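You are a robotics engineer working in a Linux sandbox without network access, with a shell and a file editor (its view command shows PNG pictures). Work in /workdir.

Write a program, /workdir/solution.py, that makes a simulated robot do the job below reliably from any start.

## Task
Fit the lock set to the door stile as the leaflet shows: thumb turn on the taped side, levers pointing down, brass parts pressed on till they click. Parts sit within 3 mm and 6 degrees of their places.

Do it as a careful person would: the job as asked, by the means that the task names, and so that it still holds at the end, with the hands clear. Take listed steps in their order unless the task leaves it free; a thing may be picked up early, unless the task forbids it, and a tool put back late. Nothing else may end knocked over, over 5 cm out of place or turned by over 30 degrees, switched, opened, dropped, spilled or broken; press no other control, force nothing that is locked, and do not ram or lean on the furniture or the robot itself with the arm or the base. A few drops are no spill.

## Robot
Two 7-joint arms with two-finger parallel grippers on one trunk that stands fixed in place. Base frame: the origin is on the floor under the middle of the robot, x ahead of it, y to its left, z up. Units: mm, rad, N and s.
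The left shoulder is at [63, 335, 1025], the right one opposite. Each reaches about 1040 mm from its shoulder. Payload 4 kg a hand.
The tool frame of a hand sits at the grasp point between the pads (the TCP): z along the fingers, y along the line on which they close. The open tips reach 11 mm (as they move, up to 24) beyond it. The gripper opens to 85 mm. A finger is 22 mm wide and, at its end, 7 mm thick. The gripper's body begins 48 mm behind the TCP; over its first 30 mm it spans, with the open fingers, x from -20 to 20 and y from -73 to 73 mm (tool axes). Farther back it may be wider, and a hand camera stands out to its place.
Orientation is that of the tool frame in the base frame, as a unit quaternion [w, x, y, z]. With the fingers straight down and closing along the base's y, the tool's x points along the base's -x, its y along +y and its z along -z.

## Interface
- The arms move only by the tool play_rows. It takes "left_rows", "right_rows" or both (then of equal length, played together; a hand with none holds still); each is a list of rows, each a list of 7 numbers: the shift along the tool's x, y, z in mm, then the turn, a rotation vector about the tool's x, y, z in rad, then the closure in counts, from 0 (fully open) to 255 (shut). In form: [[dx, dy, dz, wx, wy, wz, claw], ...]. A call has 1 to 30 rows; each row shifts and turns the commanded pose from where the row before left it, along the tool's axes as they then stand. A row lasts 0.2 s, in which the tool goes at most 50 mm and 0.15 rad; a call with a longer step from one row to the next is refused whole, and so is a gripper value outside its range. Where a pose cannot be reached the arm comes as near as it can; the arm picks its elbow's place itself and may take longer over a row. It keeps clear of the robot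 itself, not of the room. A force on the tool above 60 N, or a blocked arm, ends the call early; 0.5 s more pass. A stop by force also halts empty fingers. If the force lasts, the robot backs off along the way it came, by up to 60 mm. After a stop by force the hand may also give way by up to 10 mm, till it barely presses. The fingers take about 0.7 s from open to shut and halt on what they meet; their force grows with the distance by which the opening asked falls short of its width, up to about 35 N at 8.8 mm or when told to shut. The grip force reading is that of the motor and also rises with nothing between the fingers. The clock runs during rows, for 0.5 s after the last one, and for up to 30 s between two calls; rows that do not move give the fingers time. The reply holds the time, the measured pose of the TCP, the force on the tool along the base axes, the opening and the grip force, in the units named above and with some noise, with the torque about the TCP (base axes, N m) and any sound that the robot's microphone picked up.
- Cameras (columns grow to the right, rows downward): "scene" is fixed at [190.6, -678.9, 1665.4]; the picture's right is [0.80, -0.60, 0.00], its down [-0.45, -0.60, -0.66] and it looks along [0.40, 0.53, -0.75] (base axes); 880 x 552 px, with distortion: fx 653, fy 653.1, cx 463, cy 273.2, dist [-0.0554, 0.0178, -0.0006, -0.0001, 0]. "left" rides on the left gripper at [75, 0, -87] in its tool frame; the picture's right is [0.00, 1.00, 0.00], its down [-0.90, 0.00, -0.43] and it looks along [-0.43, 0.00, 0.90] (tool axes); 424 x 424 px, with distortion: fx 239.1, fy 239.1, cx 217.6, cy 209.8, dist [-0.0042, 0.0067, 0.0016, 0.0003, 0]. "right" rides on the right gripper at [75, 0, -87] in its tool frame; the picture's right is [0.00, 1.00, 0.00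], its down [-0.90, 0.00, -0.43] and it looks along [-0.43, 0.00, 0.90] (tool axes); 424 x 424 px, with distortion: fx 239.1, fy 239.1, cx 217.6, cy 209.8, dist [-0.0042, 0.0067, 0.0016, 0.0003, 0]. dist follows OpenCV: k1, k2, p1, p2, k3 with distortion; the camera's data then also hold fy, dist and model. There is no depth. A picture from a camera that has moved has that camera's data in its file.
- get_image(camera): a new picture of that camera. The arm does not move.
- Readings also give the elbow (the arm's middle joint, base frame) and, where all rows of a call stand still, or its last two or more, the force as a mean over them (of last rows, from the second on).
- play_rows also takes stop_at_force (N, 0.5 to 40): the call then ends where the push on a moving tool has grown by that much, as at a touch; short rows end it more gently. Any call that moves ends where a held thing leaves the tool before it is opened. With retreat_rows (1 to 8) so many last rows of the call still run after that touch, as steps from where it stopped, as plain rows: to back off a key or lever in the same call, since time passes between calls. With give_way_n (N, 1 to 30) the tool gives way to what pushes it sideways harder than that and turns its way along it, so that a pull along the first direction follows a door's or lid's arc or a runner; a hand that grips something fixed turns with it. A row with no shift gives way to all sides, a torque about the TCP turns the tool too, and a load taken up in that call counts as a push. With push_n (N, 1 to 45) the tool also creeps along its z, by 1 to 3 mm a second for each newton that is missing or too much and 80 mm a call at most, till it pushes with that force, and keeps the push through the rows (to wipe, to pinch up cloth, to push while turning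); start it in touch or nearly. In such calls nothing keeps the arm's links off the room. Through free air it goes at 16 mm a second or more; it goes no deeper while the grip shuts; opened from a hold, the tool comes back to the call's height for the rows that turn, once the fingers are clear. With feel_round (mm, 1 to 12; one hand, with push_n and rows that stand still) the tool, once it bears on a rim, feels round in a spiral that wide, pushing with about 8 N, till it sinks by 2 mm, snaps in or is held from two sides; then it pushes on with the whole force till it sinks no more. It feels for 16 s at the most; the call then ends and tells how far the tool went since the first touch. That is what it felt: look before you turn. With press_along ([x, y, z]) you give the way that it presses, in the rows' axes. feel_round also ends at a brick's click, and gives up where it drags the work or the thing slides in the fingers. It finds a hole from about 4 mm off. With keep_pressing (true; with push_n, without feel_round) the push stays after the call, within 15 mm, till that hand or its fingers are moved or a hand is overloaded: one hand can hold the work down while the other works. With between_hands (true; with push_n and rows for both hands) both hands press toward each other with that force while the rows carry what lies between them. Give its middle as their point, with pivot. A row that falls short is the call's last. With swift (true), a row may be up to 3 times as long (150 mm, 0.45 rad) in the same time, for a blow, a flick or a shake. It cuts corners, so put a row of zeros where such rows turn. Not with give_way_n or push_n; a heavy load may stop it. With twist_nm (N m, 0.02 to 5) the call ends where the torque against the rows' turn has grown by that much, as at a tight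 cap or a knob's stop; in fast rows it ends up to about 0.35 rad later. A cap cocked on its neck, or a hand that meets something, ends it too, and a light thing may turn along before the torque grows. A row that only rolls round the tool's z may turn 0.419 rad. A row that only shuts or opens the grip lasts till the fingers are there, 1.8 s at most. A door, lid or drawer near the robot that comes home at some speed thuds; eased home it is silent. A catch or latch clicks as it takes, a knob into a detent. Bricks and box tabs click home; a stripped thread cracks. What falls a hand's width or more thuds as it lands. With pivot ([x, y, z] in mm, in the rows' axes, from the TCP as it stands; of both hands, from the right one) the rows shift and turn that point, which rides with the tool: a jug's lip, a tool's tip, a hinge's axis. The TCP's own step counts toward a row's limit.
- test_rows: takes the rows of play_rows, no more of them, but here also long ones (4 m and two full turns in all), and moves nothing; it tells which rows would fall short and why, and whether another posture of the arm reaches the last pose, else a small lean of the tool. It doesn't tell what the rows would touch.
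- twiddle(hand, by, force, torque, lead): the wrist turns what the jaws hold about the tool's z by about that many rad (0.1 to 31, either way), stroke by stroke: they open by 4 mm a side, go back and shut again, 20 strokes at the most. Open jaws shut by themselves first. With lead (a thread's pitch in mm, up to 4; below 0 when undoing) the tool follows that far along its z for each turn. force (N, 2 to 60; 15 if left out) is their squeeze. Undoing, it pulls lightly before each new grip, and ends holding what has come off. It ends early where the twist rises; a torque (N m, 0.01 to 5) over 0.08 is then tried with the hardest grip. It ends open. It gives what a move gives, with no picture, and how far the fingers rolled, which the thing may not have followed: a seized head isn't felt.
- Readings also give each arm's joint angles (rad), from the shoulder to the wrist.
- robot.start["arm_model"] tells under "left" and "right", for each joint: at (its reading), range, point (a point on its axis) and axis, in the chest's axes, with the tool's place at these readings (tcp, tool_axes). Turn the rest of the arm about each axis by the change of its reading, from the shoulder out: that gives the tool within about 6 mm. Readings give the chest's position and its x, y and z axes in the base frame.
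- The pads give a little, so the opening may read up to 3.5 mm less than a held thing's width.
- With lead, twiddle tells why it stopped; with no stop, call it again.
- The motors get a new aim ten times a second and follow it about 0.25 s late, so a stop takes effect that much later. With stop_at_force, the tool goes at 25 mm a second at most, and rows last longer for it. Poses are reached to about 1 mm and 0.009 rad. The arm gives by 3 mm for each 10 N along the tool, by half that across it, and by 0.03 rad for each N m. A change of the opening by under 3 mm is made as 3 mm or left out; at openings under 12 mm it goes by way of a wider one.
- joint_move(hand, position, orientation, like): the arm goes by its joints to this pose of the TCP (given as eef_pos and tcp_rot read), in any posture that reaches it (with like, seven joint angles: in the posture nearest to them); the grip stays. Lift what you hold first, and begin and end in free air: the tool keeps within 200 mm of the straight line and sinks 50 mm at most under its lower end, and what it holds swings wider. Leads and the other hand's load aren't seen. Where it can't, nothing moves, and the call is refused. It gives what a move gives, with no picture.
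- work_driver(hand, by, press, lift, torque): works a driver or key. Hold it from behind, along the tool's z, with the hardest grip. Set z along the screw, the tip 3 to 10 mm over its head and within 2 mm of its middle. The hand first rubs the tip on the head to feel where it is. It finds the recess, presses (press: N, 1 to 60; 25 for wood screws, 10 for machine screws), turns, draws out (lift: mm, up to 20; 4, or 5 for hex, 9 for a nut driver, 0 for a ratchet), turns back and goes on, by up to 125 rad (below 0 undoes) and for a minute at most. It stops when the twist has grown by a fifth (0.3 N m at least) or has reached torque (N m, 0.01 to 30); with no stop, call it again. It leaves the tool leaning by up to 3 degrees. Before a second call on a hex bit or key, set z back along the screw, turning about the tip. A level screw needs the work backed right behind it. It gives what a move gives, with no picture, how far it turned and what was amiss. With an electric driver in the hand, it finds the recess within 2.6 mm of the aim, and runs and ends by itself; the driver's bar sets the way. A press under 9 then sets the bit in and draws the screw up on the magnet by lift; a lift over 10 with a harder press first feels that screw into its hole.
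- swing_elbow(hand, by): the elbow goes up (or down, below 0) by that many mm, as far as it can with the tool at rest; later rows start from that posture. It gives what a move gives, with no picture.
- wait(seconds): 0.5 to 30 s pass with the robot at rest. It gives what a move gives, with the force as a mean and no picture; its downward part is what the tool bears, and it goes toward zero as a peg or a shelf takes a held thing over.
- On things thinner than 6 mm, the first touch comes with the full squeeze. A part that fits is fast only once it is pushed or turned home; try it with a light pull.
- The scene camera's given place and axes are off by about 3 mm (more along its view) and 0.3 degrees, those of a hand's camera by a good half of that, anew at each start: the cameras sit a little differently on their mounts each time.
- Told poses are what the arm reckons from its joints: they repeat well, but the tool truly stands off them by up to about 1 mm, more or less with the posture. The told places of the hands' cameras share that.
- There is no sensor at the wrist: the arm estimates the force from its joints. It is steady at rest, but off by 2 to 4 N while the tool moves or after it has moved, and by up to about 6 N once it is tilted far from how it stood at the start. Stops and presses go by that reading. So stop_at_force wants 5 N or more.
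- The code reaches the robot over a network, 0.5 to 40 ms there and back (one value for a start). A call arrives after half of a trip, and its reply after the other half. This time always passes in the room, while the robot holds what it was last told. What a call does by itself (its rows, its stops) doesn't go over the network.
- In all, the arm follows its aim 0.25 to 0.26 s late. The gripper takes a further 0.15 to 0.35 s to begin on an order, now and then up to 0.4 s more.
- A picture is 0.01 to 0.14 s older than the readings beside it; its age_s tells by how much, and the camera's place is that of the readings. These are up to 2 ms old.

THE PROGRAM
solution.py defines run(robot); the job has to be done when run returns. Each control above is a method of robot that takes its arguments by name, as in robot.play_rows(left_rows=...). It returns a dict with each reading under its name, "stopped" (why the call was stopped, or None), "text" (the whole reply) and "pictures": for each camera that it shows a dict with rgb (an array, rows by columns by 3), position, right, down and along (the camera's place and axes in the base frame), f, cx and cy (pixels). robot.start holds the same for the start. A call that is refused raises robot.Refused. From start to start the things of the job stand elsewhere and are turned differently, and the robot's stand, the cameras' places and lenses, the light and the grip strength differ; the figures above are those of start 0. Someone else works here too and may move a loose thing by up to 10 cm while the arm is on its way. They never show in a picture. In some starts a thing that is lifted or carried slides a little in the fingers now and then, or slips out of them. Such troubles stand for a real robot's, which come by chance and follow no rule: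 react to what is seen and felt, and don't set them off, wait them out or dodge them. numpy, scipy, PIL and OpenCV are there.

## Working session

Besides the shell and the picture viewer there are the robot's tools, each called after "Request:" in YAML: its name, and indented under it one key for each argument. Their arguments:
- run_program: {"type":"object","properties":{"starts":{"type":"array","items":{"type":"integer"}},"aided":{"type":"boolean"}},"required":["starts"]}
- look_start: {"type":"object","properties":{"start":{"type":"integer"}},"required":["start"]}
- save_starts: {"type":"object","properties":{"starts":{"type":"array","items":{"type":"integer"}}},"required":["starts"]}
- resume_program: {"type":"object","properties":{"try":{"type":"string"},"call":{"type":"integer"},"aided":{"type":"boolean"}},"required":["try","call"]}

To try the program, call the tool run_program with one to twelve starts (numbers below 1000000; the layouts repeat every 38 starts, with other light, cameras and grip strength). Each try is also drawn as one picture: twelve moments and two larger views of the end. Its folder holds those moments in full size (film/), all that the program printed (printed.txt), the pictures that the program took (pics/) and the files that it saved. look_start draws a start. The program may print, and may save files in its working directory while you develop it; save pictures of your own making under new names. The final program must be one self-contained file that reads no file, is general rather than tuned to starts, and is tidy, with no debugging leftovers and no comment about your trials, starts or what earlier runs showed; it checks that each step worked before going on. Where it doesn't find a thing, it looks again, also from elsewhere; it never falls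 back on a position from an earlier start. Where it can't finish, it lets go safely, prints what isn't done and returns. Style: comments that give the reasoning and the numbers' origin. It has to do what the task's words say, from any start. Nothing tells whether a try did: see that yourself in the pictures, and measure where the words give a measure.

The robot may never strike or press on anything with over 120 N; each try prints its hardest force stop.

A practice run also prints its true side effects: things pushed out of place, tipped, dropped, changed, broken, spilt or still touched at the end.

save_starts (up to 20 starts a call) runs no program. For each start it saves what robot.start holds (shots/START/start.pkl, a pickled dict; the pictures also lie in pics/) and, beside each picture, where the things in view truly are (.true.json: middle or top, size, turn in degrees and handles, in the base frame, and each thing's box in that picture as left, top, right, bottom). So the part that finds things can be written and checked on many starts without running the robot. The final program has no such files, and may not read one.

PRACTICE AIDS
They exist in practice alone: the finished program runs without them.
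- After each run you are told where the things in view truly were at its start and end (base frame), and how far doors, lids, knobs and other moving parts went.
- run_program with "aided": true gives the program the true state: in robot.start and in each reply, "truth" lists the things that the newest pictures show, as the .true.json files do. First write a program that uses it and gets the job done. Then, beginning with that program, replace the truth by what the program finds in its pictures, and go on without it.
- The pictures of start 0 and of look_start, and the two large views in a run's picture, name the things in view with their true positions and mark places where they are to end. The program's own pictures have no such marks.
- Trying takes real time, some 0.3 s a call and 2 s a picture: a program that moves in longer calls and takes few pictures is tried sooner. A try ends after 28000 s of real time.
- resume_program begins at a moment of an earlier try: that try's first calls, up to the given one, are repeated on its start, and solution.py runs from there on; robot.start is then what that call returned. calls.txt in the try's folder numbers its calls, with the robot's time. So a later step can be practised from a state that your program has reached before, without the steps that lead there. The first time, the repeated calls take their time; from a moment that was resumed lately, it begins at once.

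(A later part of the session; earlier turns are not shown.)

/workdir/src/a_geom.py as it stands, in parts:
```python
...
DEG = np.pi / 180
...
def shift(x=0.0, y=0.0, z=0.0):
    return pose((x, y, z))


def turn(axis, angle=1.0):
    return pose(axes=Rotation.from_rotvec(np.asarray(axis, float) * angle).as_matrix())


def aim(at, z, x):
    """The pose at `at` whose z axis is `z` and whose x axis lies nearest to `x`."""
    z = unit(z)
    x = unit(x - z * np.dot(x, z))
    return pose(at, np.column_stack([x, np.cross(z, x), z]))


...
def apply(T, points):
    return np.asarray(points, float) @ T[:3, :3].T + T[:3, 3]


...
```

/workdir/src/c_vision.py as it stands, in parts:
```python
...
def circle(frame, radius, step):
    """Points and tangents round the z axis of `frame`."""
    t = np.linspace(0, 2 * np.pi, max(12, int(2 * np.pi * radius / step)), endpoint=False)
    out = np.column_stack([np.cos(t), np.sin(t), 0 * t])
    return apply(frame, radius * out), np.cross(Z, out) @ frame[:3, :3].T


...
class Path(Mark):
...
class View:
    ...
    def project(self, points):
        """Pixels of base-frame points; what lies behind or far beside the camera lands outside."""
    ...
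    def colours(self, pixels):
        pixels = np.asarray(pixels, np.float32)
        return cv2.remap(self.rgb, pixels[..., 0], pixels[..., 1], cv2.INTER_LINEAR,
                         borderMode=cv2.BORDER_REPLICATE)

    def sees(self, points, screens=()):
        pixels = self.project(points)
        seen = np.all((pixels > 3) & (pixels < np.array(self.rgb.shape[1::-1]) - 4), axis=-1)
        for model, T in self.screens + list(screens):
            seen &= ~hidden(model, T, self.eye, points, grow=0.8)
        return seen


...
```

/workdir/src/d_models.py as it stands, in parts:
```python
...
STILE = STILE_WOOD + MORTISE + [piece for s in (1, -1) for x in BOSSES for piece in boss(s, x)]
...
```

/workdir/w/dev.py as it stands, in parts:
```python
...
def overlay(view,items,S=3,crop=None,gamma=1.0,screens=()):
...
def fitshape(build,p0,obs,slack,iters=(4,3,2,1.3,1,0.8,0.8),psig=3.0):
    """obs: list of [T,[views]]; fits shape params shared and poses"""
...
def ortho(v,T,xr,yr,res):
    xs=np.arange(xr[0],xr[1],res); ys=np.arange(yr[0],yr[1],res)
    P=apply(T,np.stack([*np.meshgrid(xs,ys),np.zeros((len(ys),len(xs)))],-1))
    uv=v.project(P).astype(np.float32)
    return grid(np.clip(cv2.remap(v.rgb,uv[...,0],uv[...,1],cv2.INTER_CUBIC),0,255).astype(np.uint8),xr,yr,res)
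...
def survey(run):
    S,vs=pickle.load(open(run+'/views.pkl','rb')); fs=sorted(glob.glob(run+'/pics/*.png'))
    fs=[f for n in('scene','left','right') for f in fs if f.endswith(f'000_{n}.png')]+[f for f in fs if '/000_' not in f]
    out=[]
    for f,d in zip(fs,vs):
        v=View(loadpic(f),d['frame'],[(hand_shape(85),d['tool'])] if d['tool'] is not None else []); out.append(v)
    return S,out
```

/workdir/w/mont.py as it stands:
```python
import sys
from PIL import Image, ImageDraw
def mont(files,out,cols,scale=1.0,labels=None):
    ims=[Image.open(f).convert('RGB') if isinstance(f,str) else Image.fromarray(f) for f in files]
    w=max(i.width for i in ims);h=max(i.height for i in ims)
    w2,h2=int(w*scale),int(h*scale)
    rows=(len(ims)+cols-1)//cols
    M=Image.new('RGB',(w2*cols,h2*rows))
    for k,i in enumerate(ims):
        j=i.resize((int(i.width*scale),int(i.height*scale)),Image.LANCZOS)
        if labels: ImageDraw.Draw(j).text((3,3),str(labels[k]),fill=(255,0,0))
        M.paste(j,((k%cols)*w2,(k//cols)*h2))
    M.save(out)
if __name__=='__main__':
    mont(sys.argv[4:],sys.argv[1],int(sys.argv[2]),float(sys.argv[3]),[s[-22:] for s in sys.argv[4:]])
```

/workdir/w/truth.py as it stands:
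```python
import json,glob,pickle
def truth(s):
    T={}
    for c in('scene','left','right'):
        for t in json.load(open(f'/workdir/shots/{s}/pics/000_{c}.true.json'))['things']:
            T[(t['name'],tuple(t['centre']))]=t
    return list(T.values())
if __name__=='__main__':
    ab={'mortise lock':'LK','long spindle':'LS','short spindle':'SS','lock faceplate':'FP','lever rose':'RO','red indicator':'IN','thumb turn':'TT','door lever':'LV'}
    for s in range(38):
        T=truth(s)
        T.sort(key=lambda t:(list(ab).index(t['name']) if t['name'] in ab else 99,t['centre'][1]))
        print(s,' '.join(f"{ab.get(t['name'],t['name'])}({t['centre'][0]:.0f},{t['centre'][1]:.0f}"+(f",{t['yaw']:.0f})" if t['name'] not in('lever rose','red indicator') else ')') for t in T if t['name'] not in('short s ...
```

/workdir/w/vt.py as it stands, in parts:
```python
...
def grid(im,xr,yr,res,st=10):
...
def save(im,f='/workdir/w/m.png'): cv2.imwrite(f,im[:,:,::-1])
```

View /workdir/w/m.png

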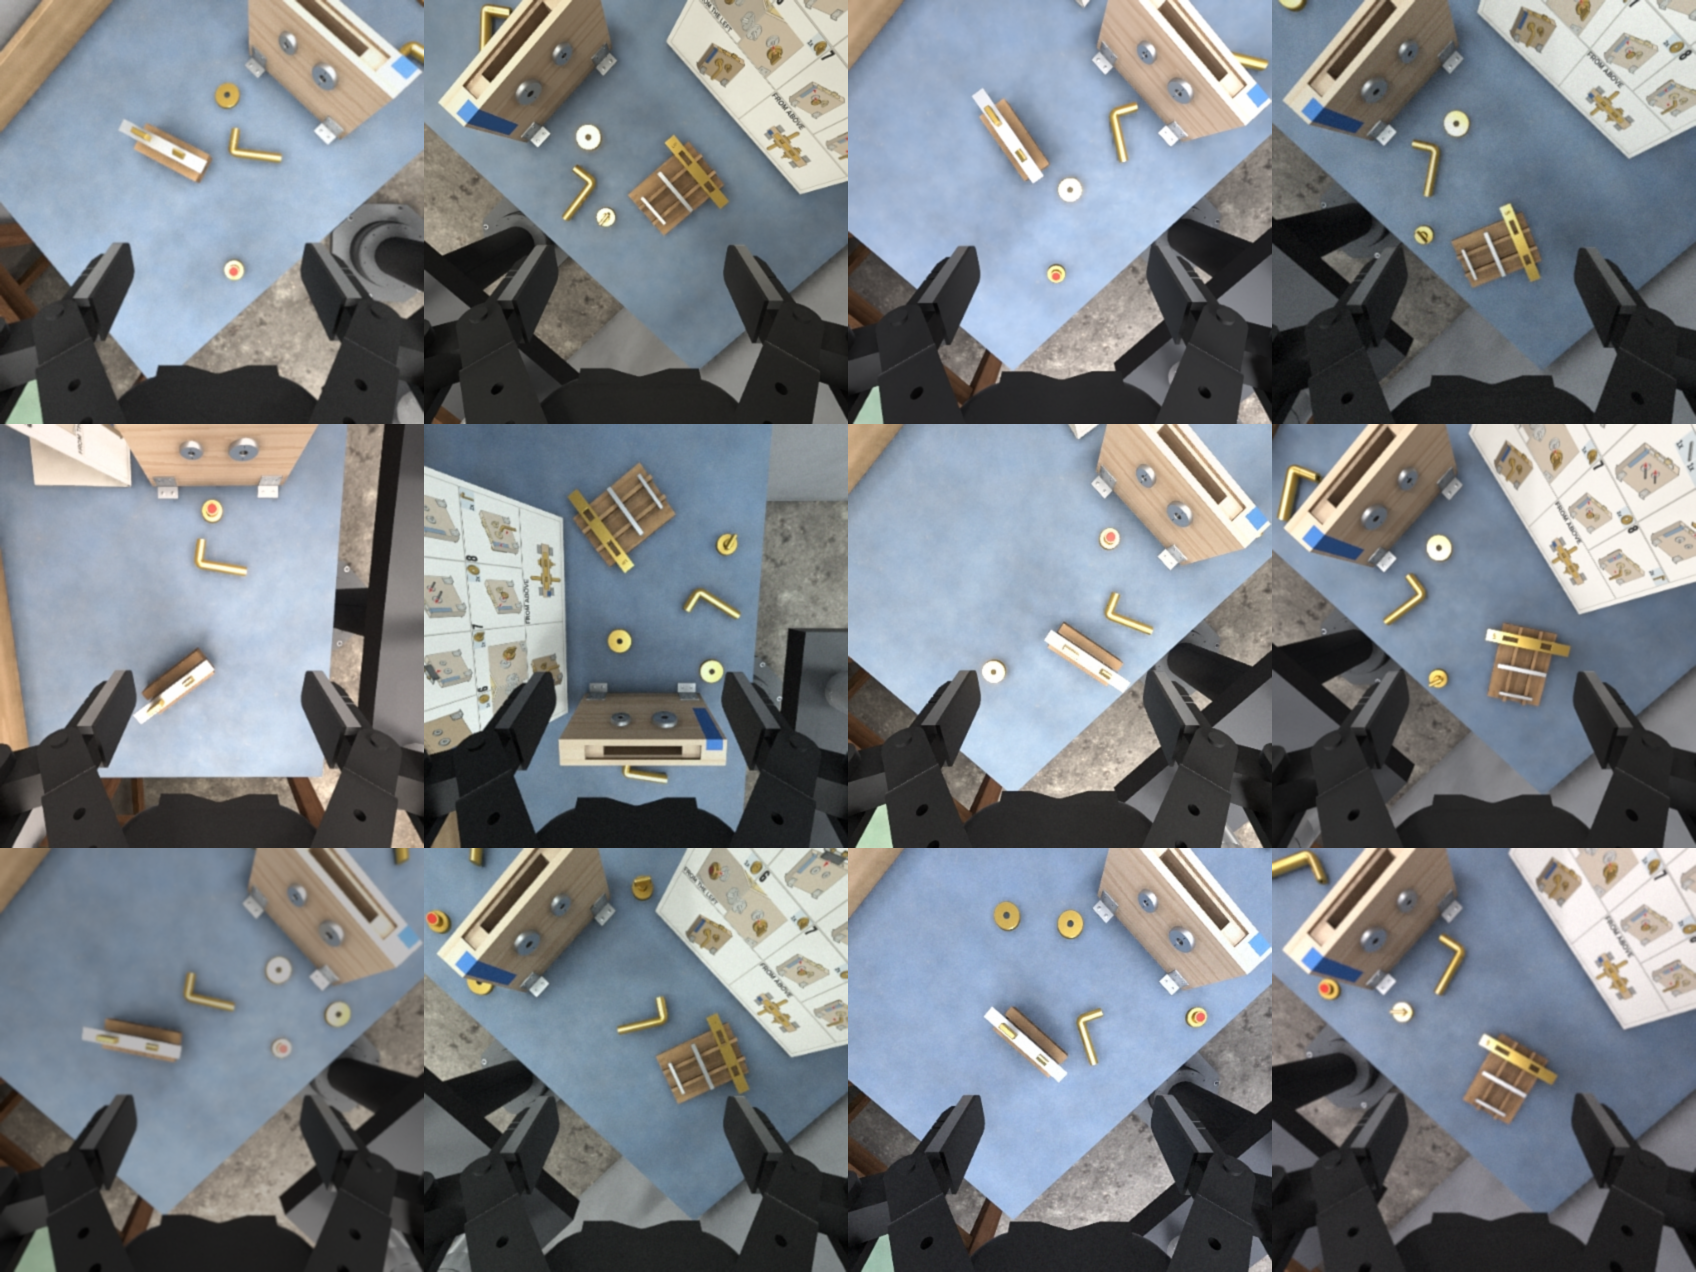

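```bash
cd /workdir/w && cat > f2.py <<'EOF'
from dev import *
runs=sorted(glob.glob('/workdir/runs/018_start*'),key=lambda r:int(r.split('start')[-1])%38)
ims=[]
for r in runs[:12]:
    S,vs=survey(r)
    ims+= [np.clip(vs[5].rgb,0,255).astype(np.uint8)]
mont(ims,'/workdir/w/m.png',3,0.62)
EOF
python3 f2.py; grep -h -o '"name": "[a-z ]*", "centre": [^}]*' ../shots/*/pics/*.true.json | grep -v -E 'lever|spindle|thumb|indic|mortise|faceplate' | sort | awk -F'"' '{if(c[$4]++<3)print}' | cut -c1-220
```

```text
"name": "lock holder", "centre": [454.0, 435.0, 760.0], "size": [60.0, 150.0, 40.0], "yaw": -63.0, "tilt": 0, "foot_top_z": [740.0, 780.0]
"name": "lock holder", "centre": [454.0, 435.0, 760.0], "size": [60.0, 150.0, 40.0], "yaw": -63.0, "tilt": 0, "foot_top_z": [740.0, 780.0], "box": [238, 110, 303, 200]
"name": "lock holder", "centre": [454.0, 435.0, 760.0], "size": [60.0, 150.0, 40.0], "yaw": -63.0, "tilt": 0, "foot_top_z": [740.0, 780.0], "box": [244, 244, 307, 328]
"name": "parts rest", "centre": [554.0, -443.0, 750.0], "size": [120.0, 170.0, 20.0], "yaw": -110.0, "tilt": 0, "foot_top_z": [740.0, 760.0], "box": [-1, 196, 10, 257]
"name": "parts rest", "centre": [554.0, -443.0, 750.0], "size": [120.0, 170.0, 20.0], "yaw": -110.0, "tilt": 0, "foot_top_z": [740.0, 760.0], "box": [595, 203, 669, 281]
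"name": "parts rest", "centre": [554.0, -443.0, 750.0], "size": [120.0, 170.0, 20.0], "yaw": -110.0, "tilt": 0, "foot_top_z": [740.0, 760.0], "box": [79, 170, 151, 257]
```

View /workdir/w/m.png

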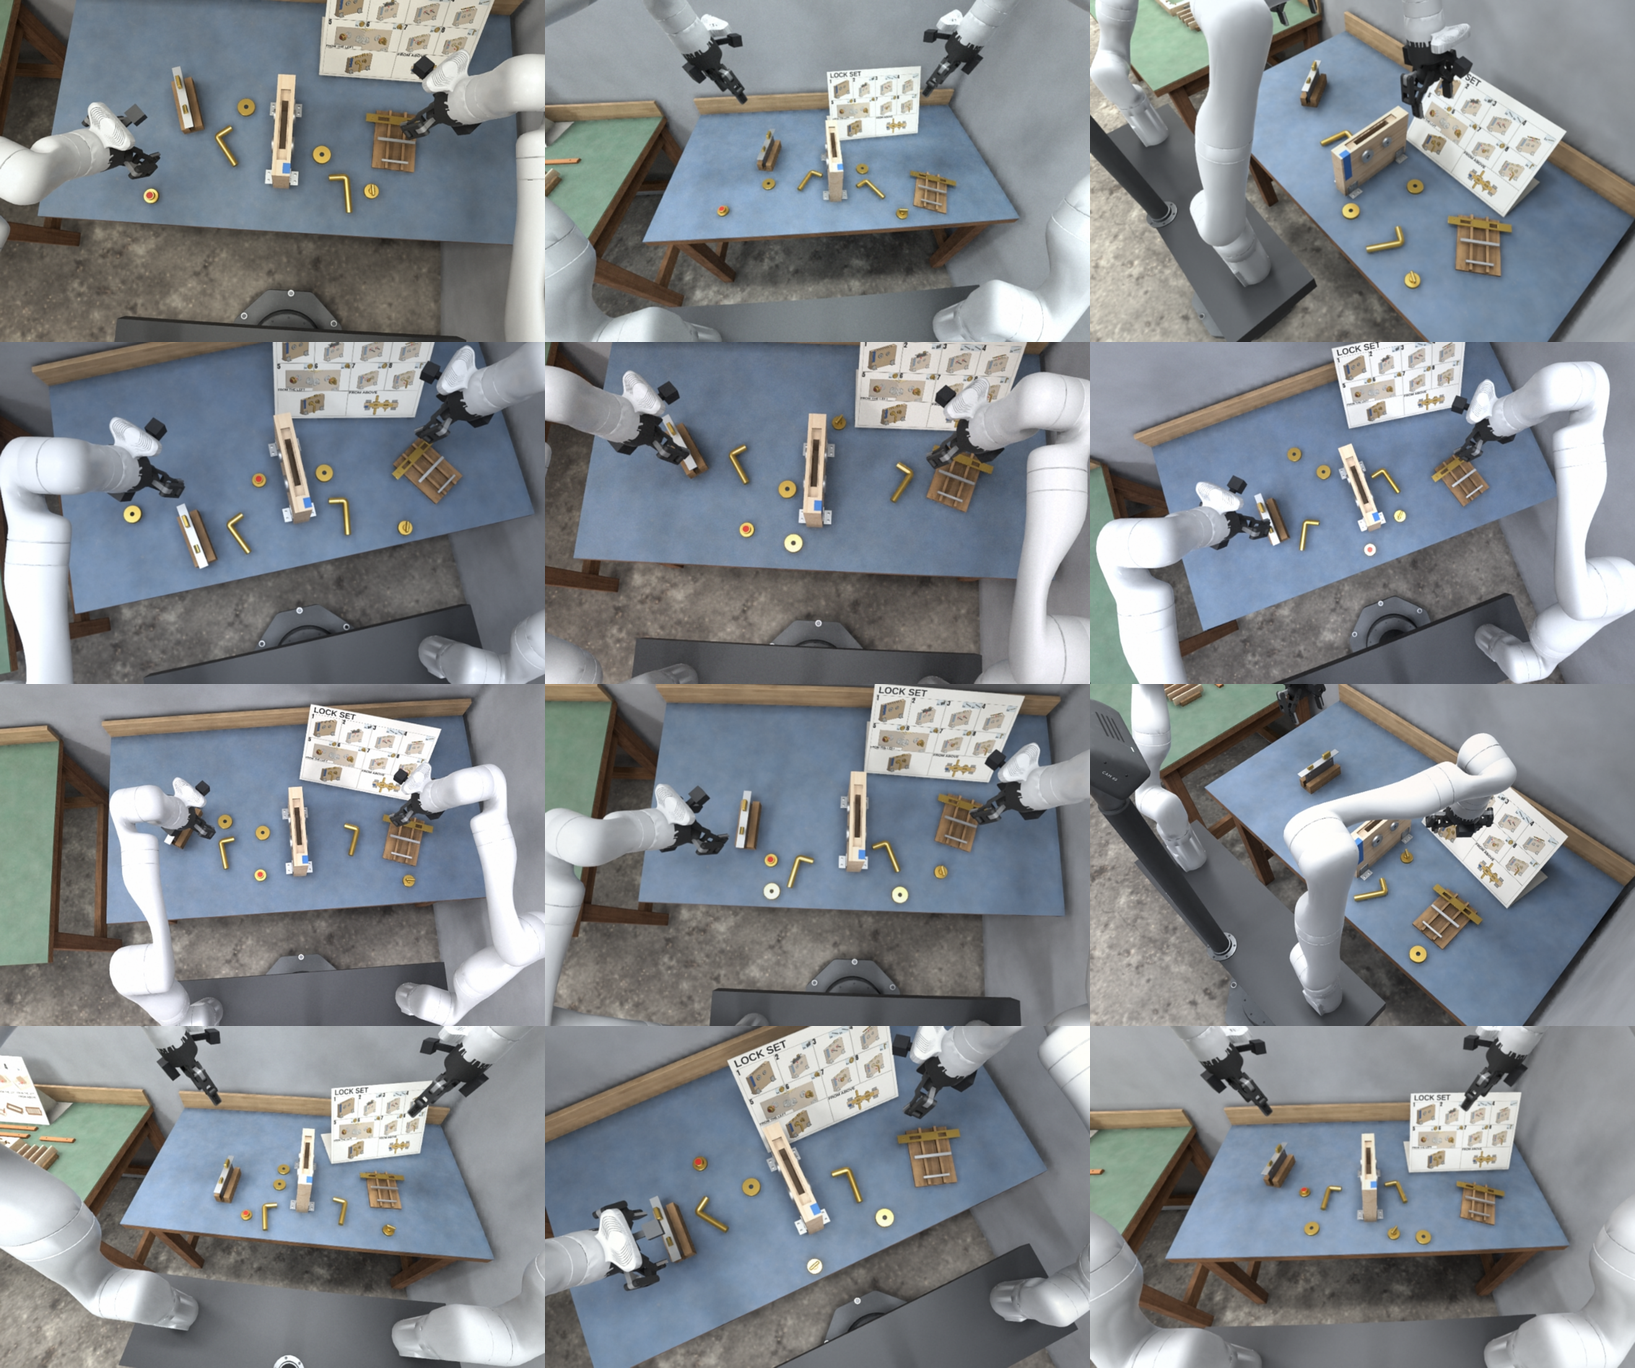

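```bash
cd /workdir/w && cat > f3.py <<'EOF'
from dev import *
from vt import Cam
runs=sorted(glob.glob('/workdir/runs/018_start*'),key=lambda r:int(r.split('start')[-1])%38)
from scipy.optimize import least_squares
# corners read in the montage (TL,TR,BR,BL)
data={1:[(827,72),(920,67),(917,134),(830,142)],6:[(311,704),(440,729),(421,803),(299,781)],11:[(1410,1093),(1521,1092),(1510,1170),(1408,1171)]}
def build(p):
    W,L,a=p; a*=DEG/5
    return [Path((0,-W/2,1),(0,W/2,1),(L*np.sin(a),W/2,L*np.cos(a)),(L*np.sin(a),-W/2,L*np.cos(a)),(0,-W/2,1))]
obs=[]
for k,c in data.items():
    S,vs=survey(runs[k]); v=vs[5]; px=(np.array(c)-[545*(k%3),342*(k//3)])/0.62
    def f(p):
        T=shift(p[0],p[1],740)@turn(Z,p[2]); W,L,a=p[3:]
        P=apply(T,[(L*np.sin(a),W/2,L*np.cos(a)),(L*np.sin(a),-W/2,L*np.cos(a)),(0,-W/2,0),(0,W/2,0)])
        return (v.project(P)-px).ravel()
    r=least_squares(f,[S[0,3]+200,S[1,3]-250,0,400,300,.4]); print(r.x,r.x[5]/DEG,r.fun,S[:3,3])
    obs.append([shift(r.x[0],r.x[1],740)@turn(Z,r.x[2]),[v,vs[4]]])
p,s=fitshape(build,[355,290,5*25],obs,(10,10,.1,.1,.1,3),psig=20,iters=(8,6,4,3,2,1)); print(p,s,p[2]/5)
mont([overlay(o[1][0],[(build(p),o[0])],S=2,crop=30) for o in obs],'/workdir/w/m.png',3)
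EOF
python3 f3.py
```

```text
[ 833.1  -258.94    0.06  420.51  304.23    0.54] 30.94934442129431 [-1.25  0.11  0.25 -0.01 -0.22  0.63  1.32 -0.71] [619.63 -50.05 918.72]
[ 795.55 -238.53   -0.26  453.87  268.98    1.02] 58.29376902945623 [ 0.87  1.53  0.49 -1.26 -0.36  0.49 -1.06 -0.77] [619.78   0.48 919.42]
[ 726.69 -368.88   -0.01  428.2   302.17    0.59] 33.64212072076113 [-0.18 -0.71  0.04  0.72 -0.06 -0.5   0.2   0.49] [619.64   0.02 919.33]
[381.55 307.02 112.15] [0.86 0.5  1.34] 22.43081388994171
```

View /workdir/w/m.png

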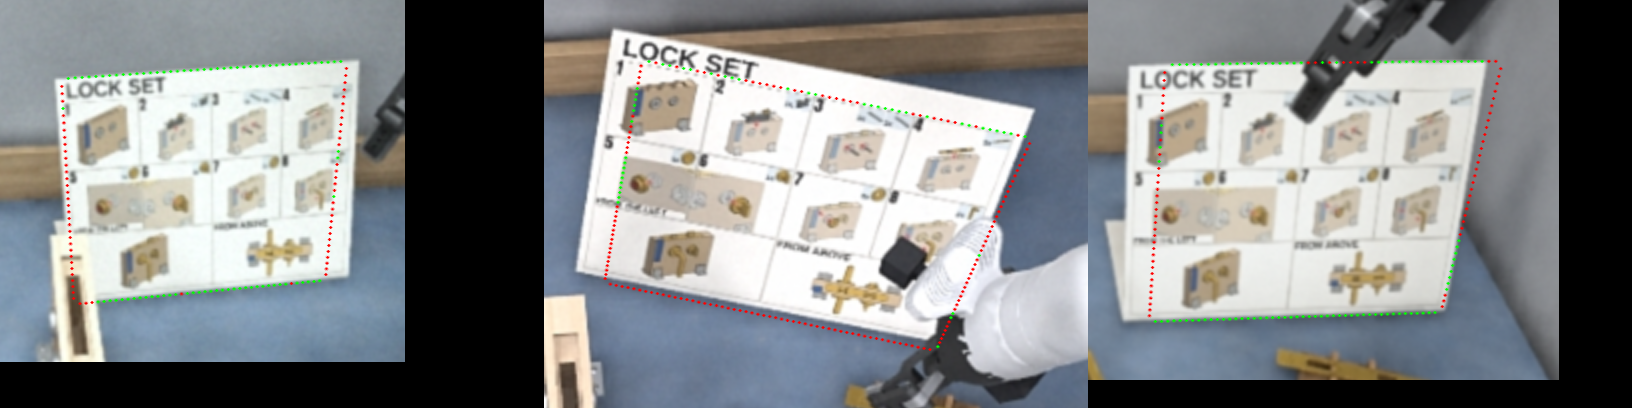

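```bash
cd /workdir/w && sed -i 's/\[355,290,5\*25\]/[420,297,5*31]/' f3.py && sed -i 's/^    obs.append/    if k!=6: obs.append/' f3.py && python3 f3.py | tail -1; cat > f4.py <<'EOF'
from dev import *
runs=sorted(glob.glob('/workdir/runs/018_start*'),key=lambda r:int(r.split('start')[-1])%38)
ims=[]
for k in (2,5):
    S,vs=survey(runs[k])
    for v in (vs[3],vs[4]): ims.append(ortho(v,S@shift(z=-177),(-150,150),(-90,90),0.4))
mont(ims,'/workdir/w/m2.png',2)
EOF
python3 f4.py
```

```text
[424.05 305.43 162.11] [0.96 0.46 2.25] 32.4211449103792
```

View /workdir/w/m2.png

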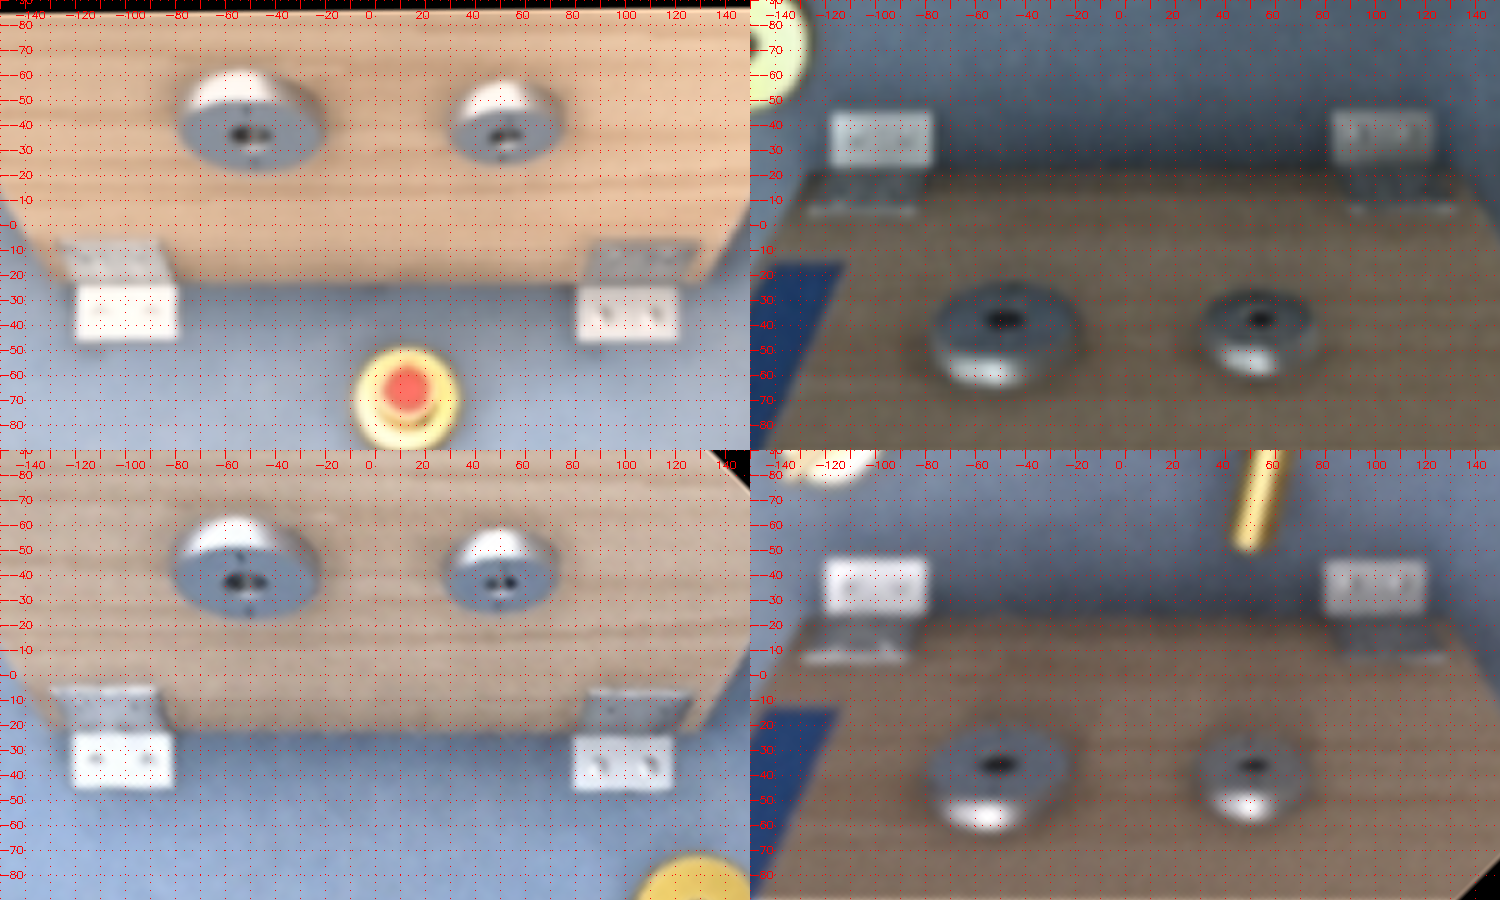

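```bash
cd /workdir/w && cat >> dev.py <<'EOF'
from truth import truth
def truepose(t):
    c=t['centre']; a=t['yaw']*DEG; n=t['name']
    if n=='mortise lock': return shift(c[0],c[1],829)@turn(Z,a+np.pi/2)
    if n=='lock faceplate': return shift(c[0],c[1],763)@turn(Z,a+np.pi/2)
    if 'spindle' in n: return aim(c,turn(Z,a)[:3,0],Z)
    return shift(c[0],c[1],740)@turn(Z,a)
SURVEYS=sorted(glob.glob('/workdir/runs/018_start*'),key=lambda r:int(r.split('start')[-1])%38)
EOF
cat > f5.py <<'EOF'
from dev import *
import matplotlib; matplotlib.use('Agg'); import matplotlib.pyplot as plt
D={}
for r in SURVEYS:
    S,vs=survey(r); T={t['name']:truepose(t) for t in truth(int(r.split('start')[-1])%38)}
    for v in vs[3:5]:
        g=np.stack(np.meshgrid(np.arange(-240,440,10),np.arange(-660,660,10),[-180]),-1).reshape(-1,3); g=apply(S,g); g=g[v.sees(g)]
        c=np.log(v.colours(v.project(g)[None])[0]+10); w=c[:,0]-c[:,2]; b=np.median(c[w<np.percentile(w,50)],0)
        L=T['long spindle']; rng=np.random.default_rng(0); u=rng.uniform(-1,1,30)
        P={'long':apply(L,np.c_[0*u,0*u,45*u]),'short':apply(T['short spindle'],np.c_[0*u,0*u,30*u]),'wood':np.vstack([apply(L,np.c_[0*u-10,0*u+s*30,45*u]) for s in(1,-1)]),
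           'plate':np.vstack([apply(T['lock faceplate'],np.c_[u*12+s,0*u,0*u]) for s in(-70,0,72)]),'forend':np.vstack([apply(T['mortise lock'],np.c_[u*12+s,0*u,0*u]) for s in(-70,-5,75)]),
           'rose':apply(T['lever rose'],np.c_[16*np.cos(u*3),16*np.sin(u*3),0*u+10]),'red':apply(T['red indicator'],np.c_[4*np.cos(u*3),4*np.sin(u*3),0*u+21]),'bench':g[w<np.percentile(w,50)][::60]}
        for k,p in P.items():
            if (p[:,1].mean()>S[1,3])!=(v is vs[3]) and k!='bench': continue
            p=p[v.sees(p,[(STILE,S)])]
            if len(p): l=np.log(v.colours(v.project(p)[None])[0]+10)-b; D.setdefault(k,[]).append(np.c_[l[:,0]-l[:,2],2*l[:,1]-l[:,0]-l[:,2],l[:,1],l[:,2]])
f,a=plt.subplots(1,2,figsize=(15,7))
for k,d in D.items():
    d=np.vstack(d); a[0].plot(d[:,0],d[:,1],'.',ms=2,label=k); a[1].plot(d[:,0],d[:,2],'.',ms=2)
a[0].legend(markerscale=8); a[0].grid(); a[1].grid(); plt.tight_layout(); plt.savefig('m.png',dpi=90)
EOF
python3 f5.py
```

```text
Traceback (most recent call last):
  File "/workdir/w/f5.py", line 2, in <module>
    import matplotlib; matplotlib.use('Agg'); import matplotlib.pyplot as plt
    ^^^^^^^^^^^^^^^^^
ModuleNotFoundError: No module named 'matplotlib'
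```

View /workdir/w/m.png

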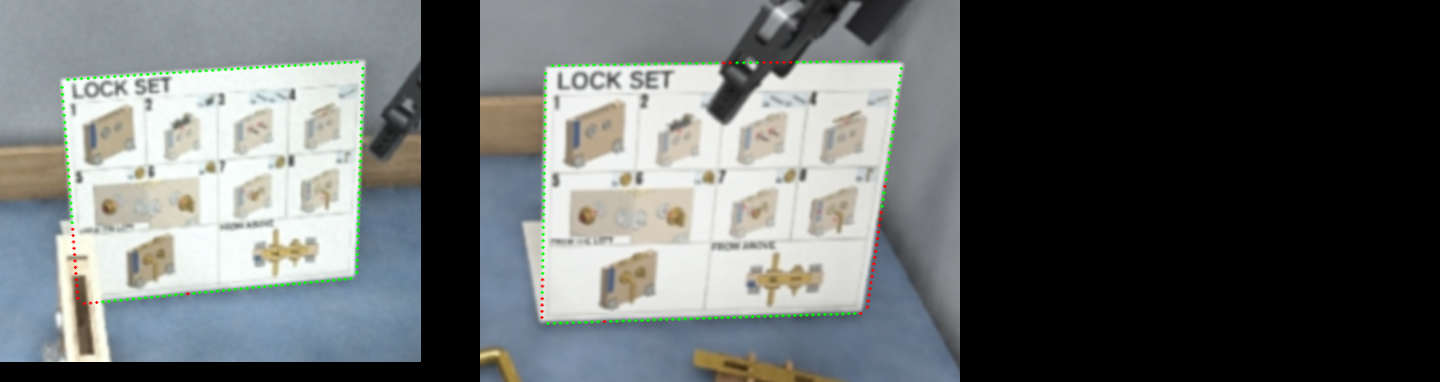

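```bash
cd /workdir/w && python3 - <<'EOF'
s=open('f5.py').read()
s=s.replace("import matplotlib; matplotlib.use('Agg'); import matplotlib.pyplot as plt\n","")
s=s[:s.index("f,a=plt")]+'''
im=np.full((600,1400,3),255,np.uint8); cols=[(0,0,255),(0,180,255),(140,70,0),(255,170,0),(120,120,120),(0,170,0),(255,0,0),(200,0,200)]
for j in(0,1):
    for w in np.arange(-.25,2,.25): x=int(700*j+(w+.3)*300); im[:,x]=220; cv2.putText(im,'%.2f'%w,(x,595),0,.4,(0,0,0))
for y in np.arange(-1,1.1,.25): v=int(300-y*280); im[v]=220; cv2.putText(im,'%.2f'%y,(0,v),0,.4,(0,0,0))
for i,((k,d),c) in enumerate(zip(D.items(),cols)):
    d=np.vstack(d); cv2.putText(im,k,(600,20+16*i),0,.5,c)
    for p in d:
        for j in(0,1): cv2.circle(im,(int(700*j+(p[0]+.3)*300),int(300-p[1+j]*280)),1,c,-1)
save(im)
'''
open('f5.py','w').write(s)
EOF
python3 f5.py
```

```text
(no output)
```

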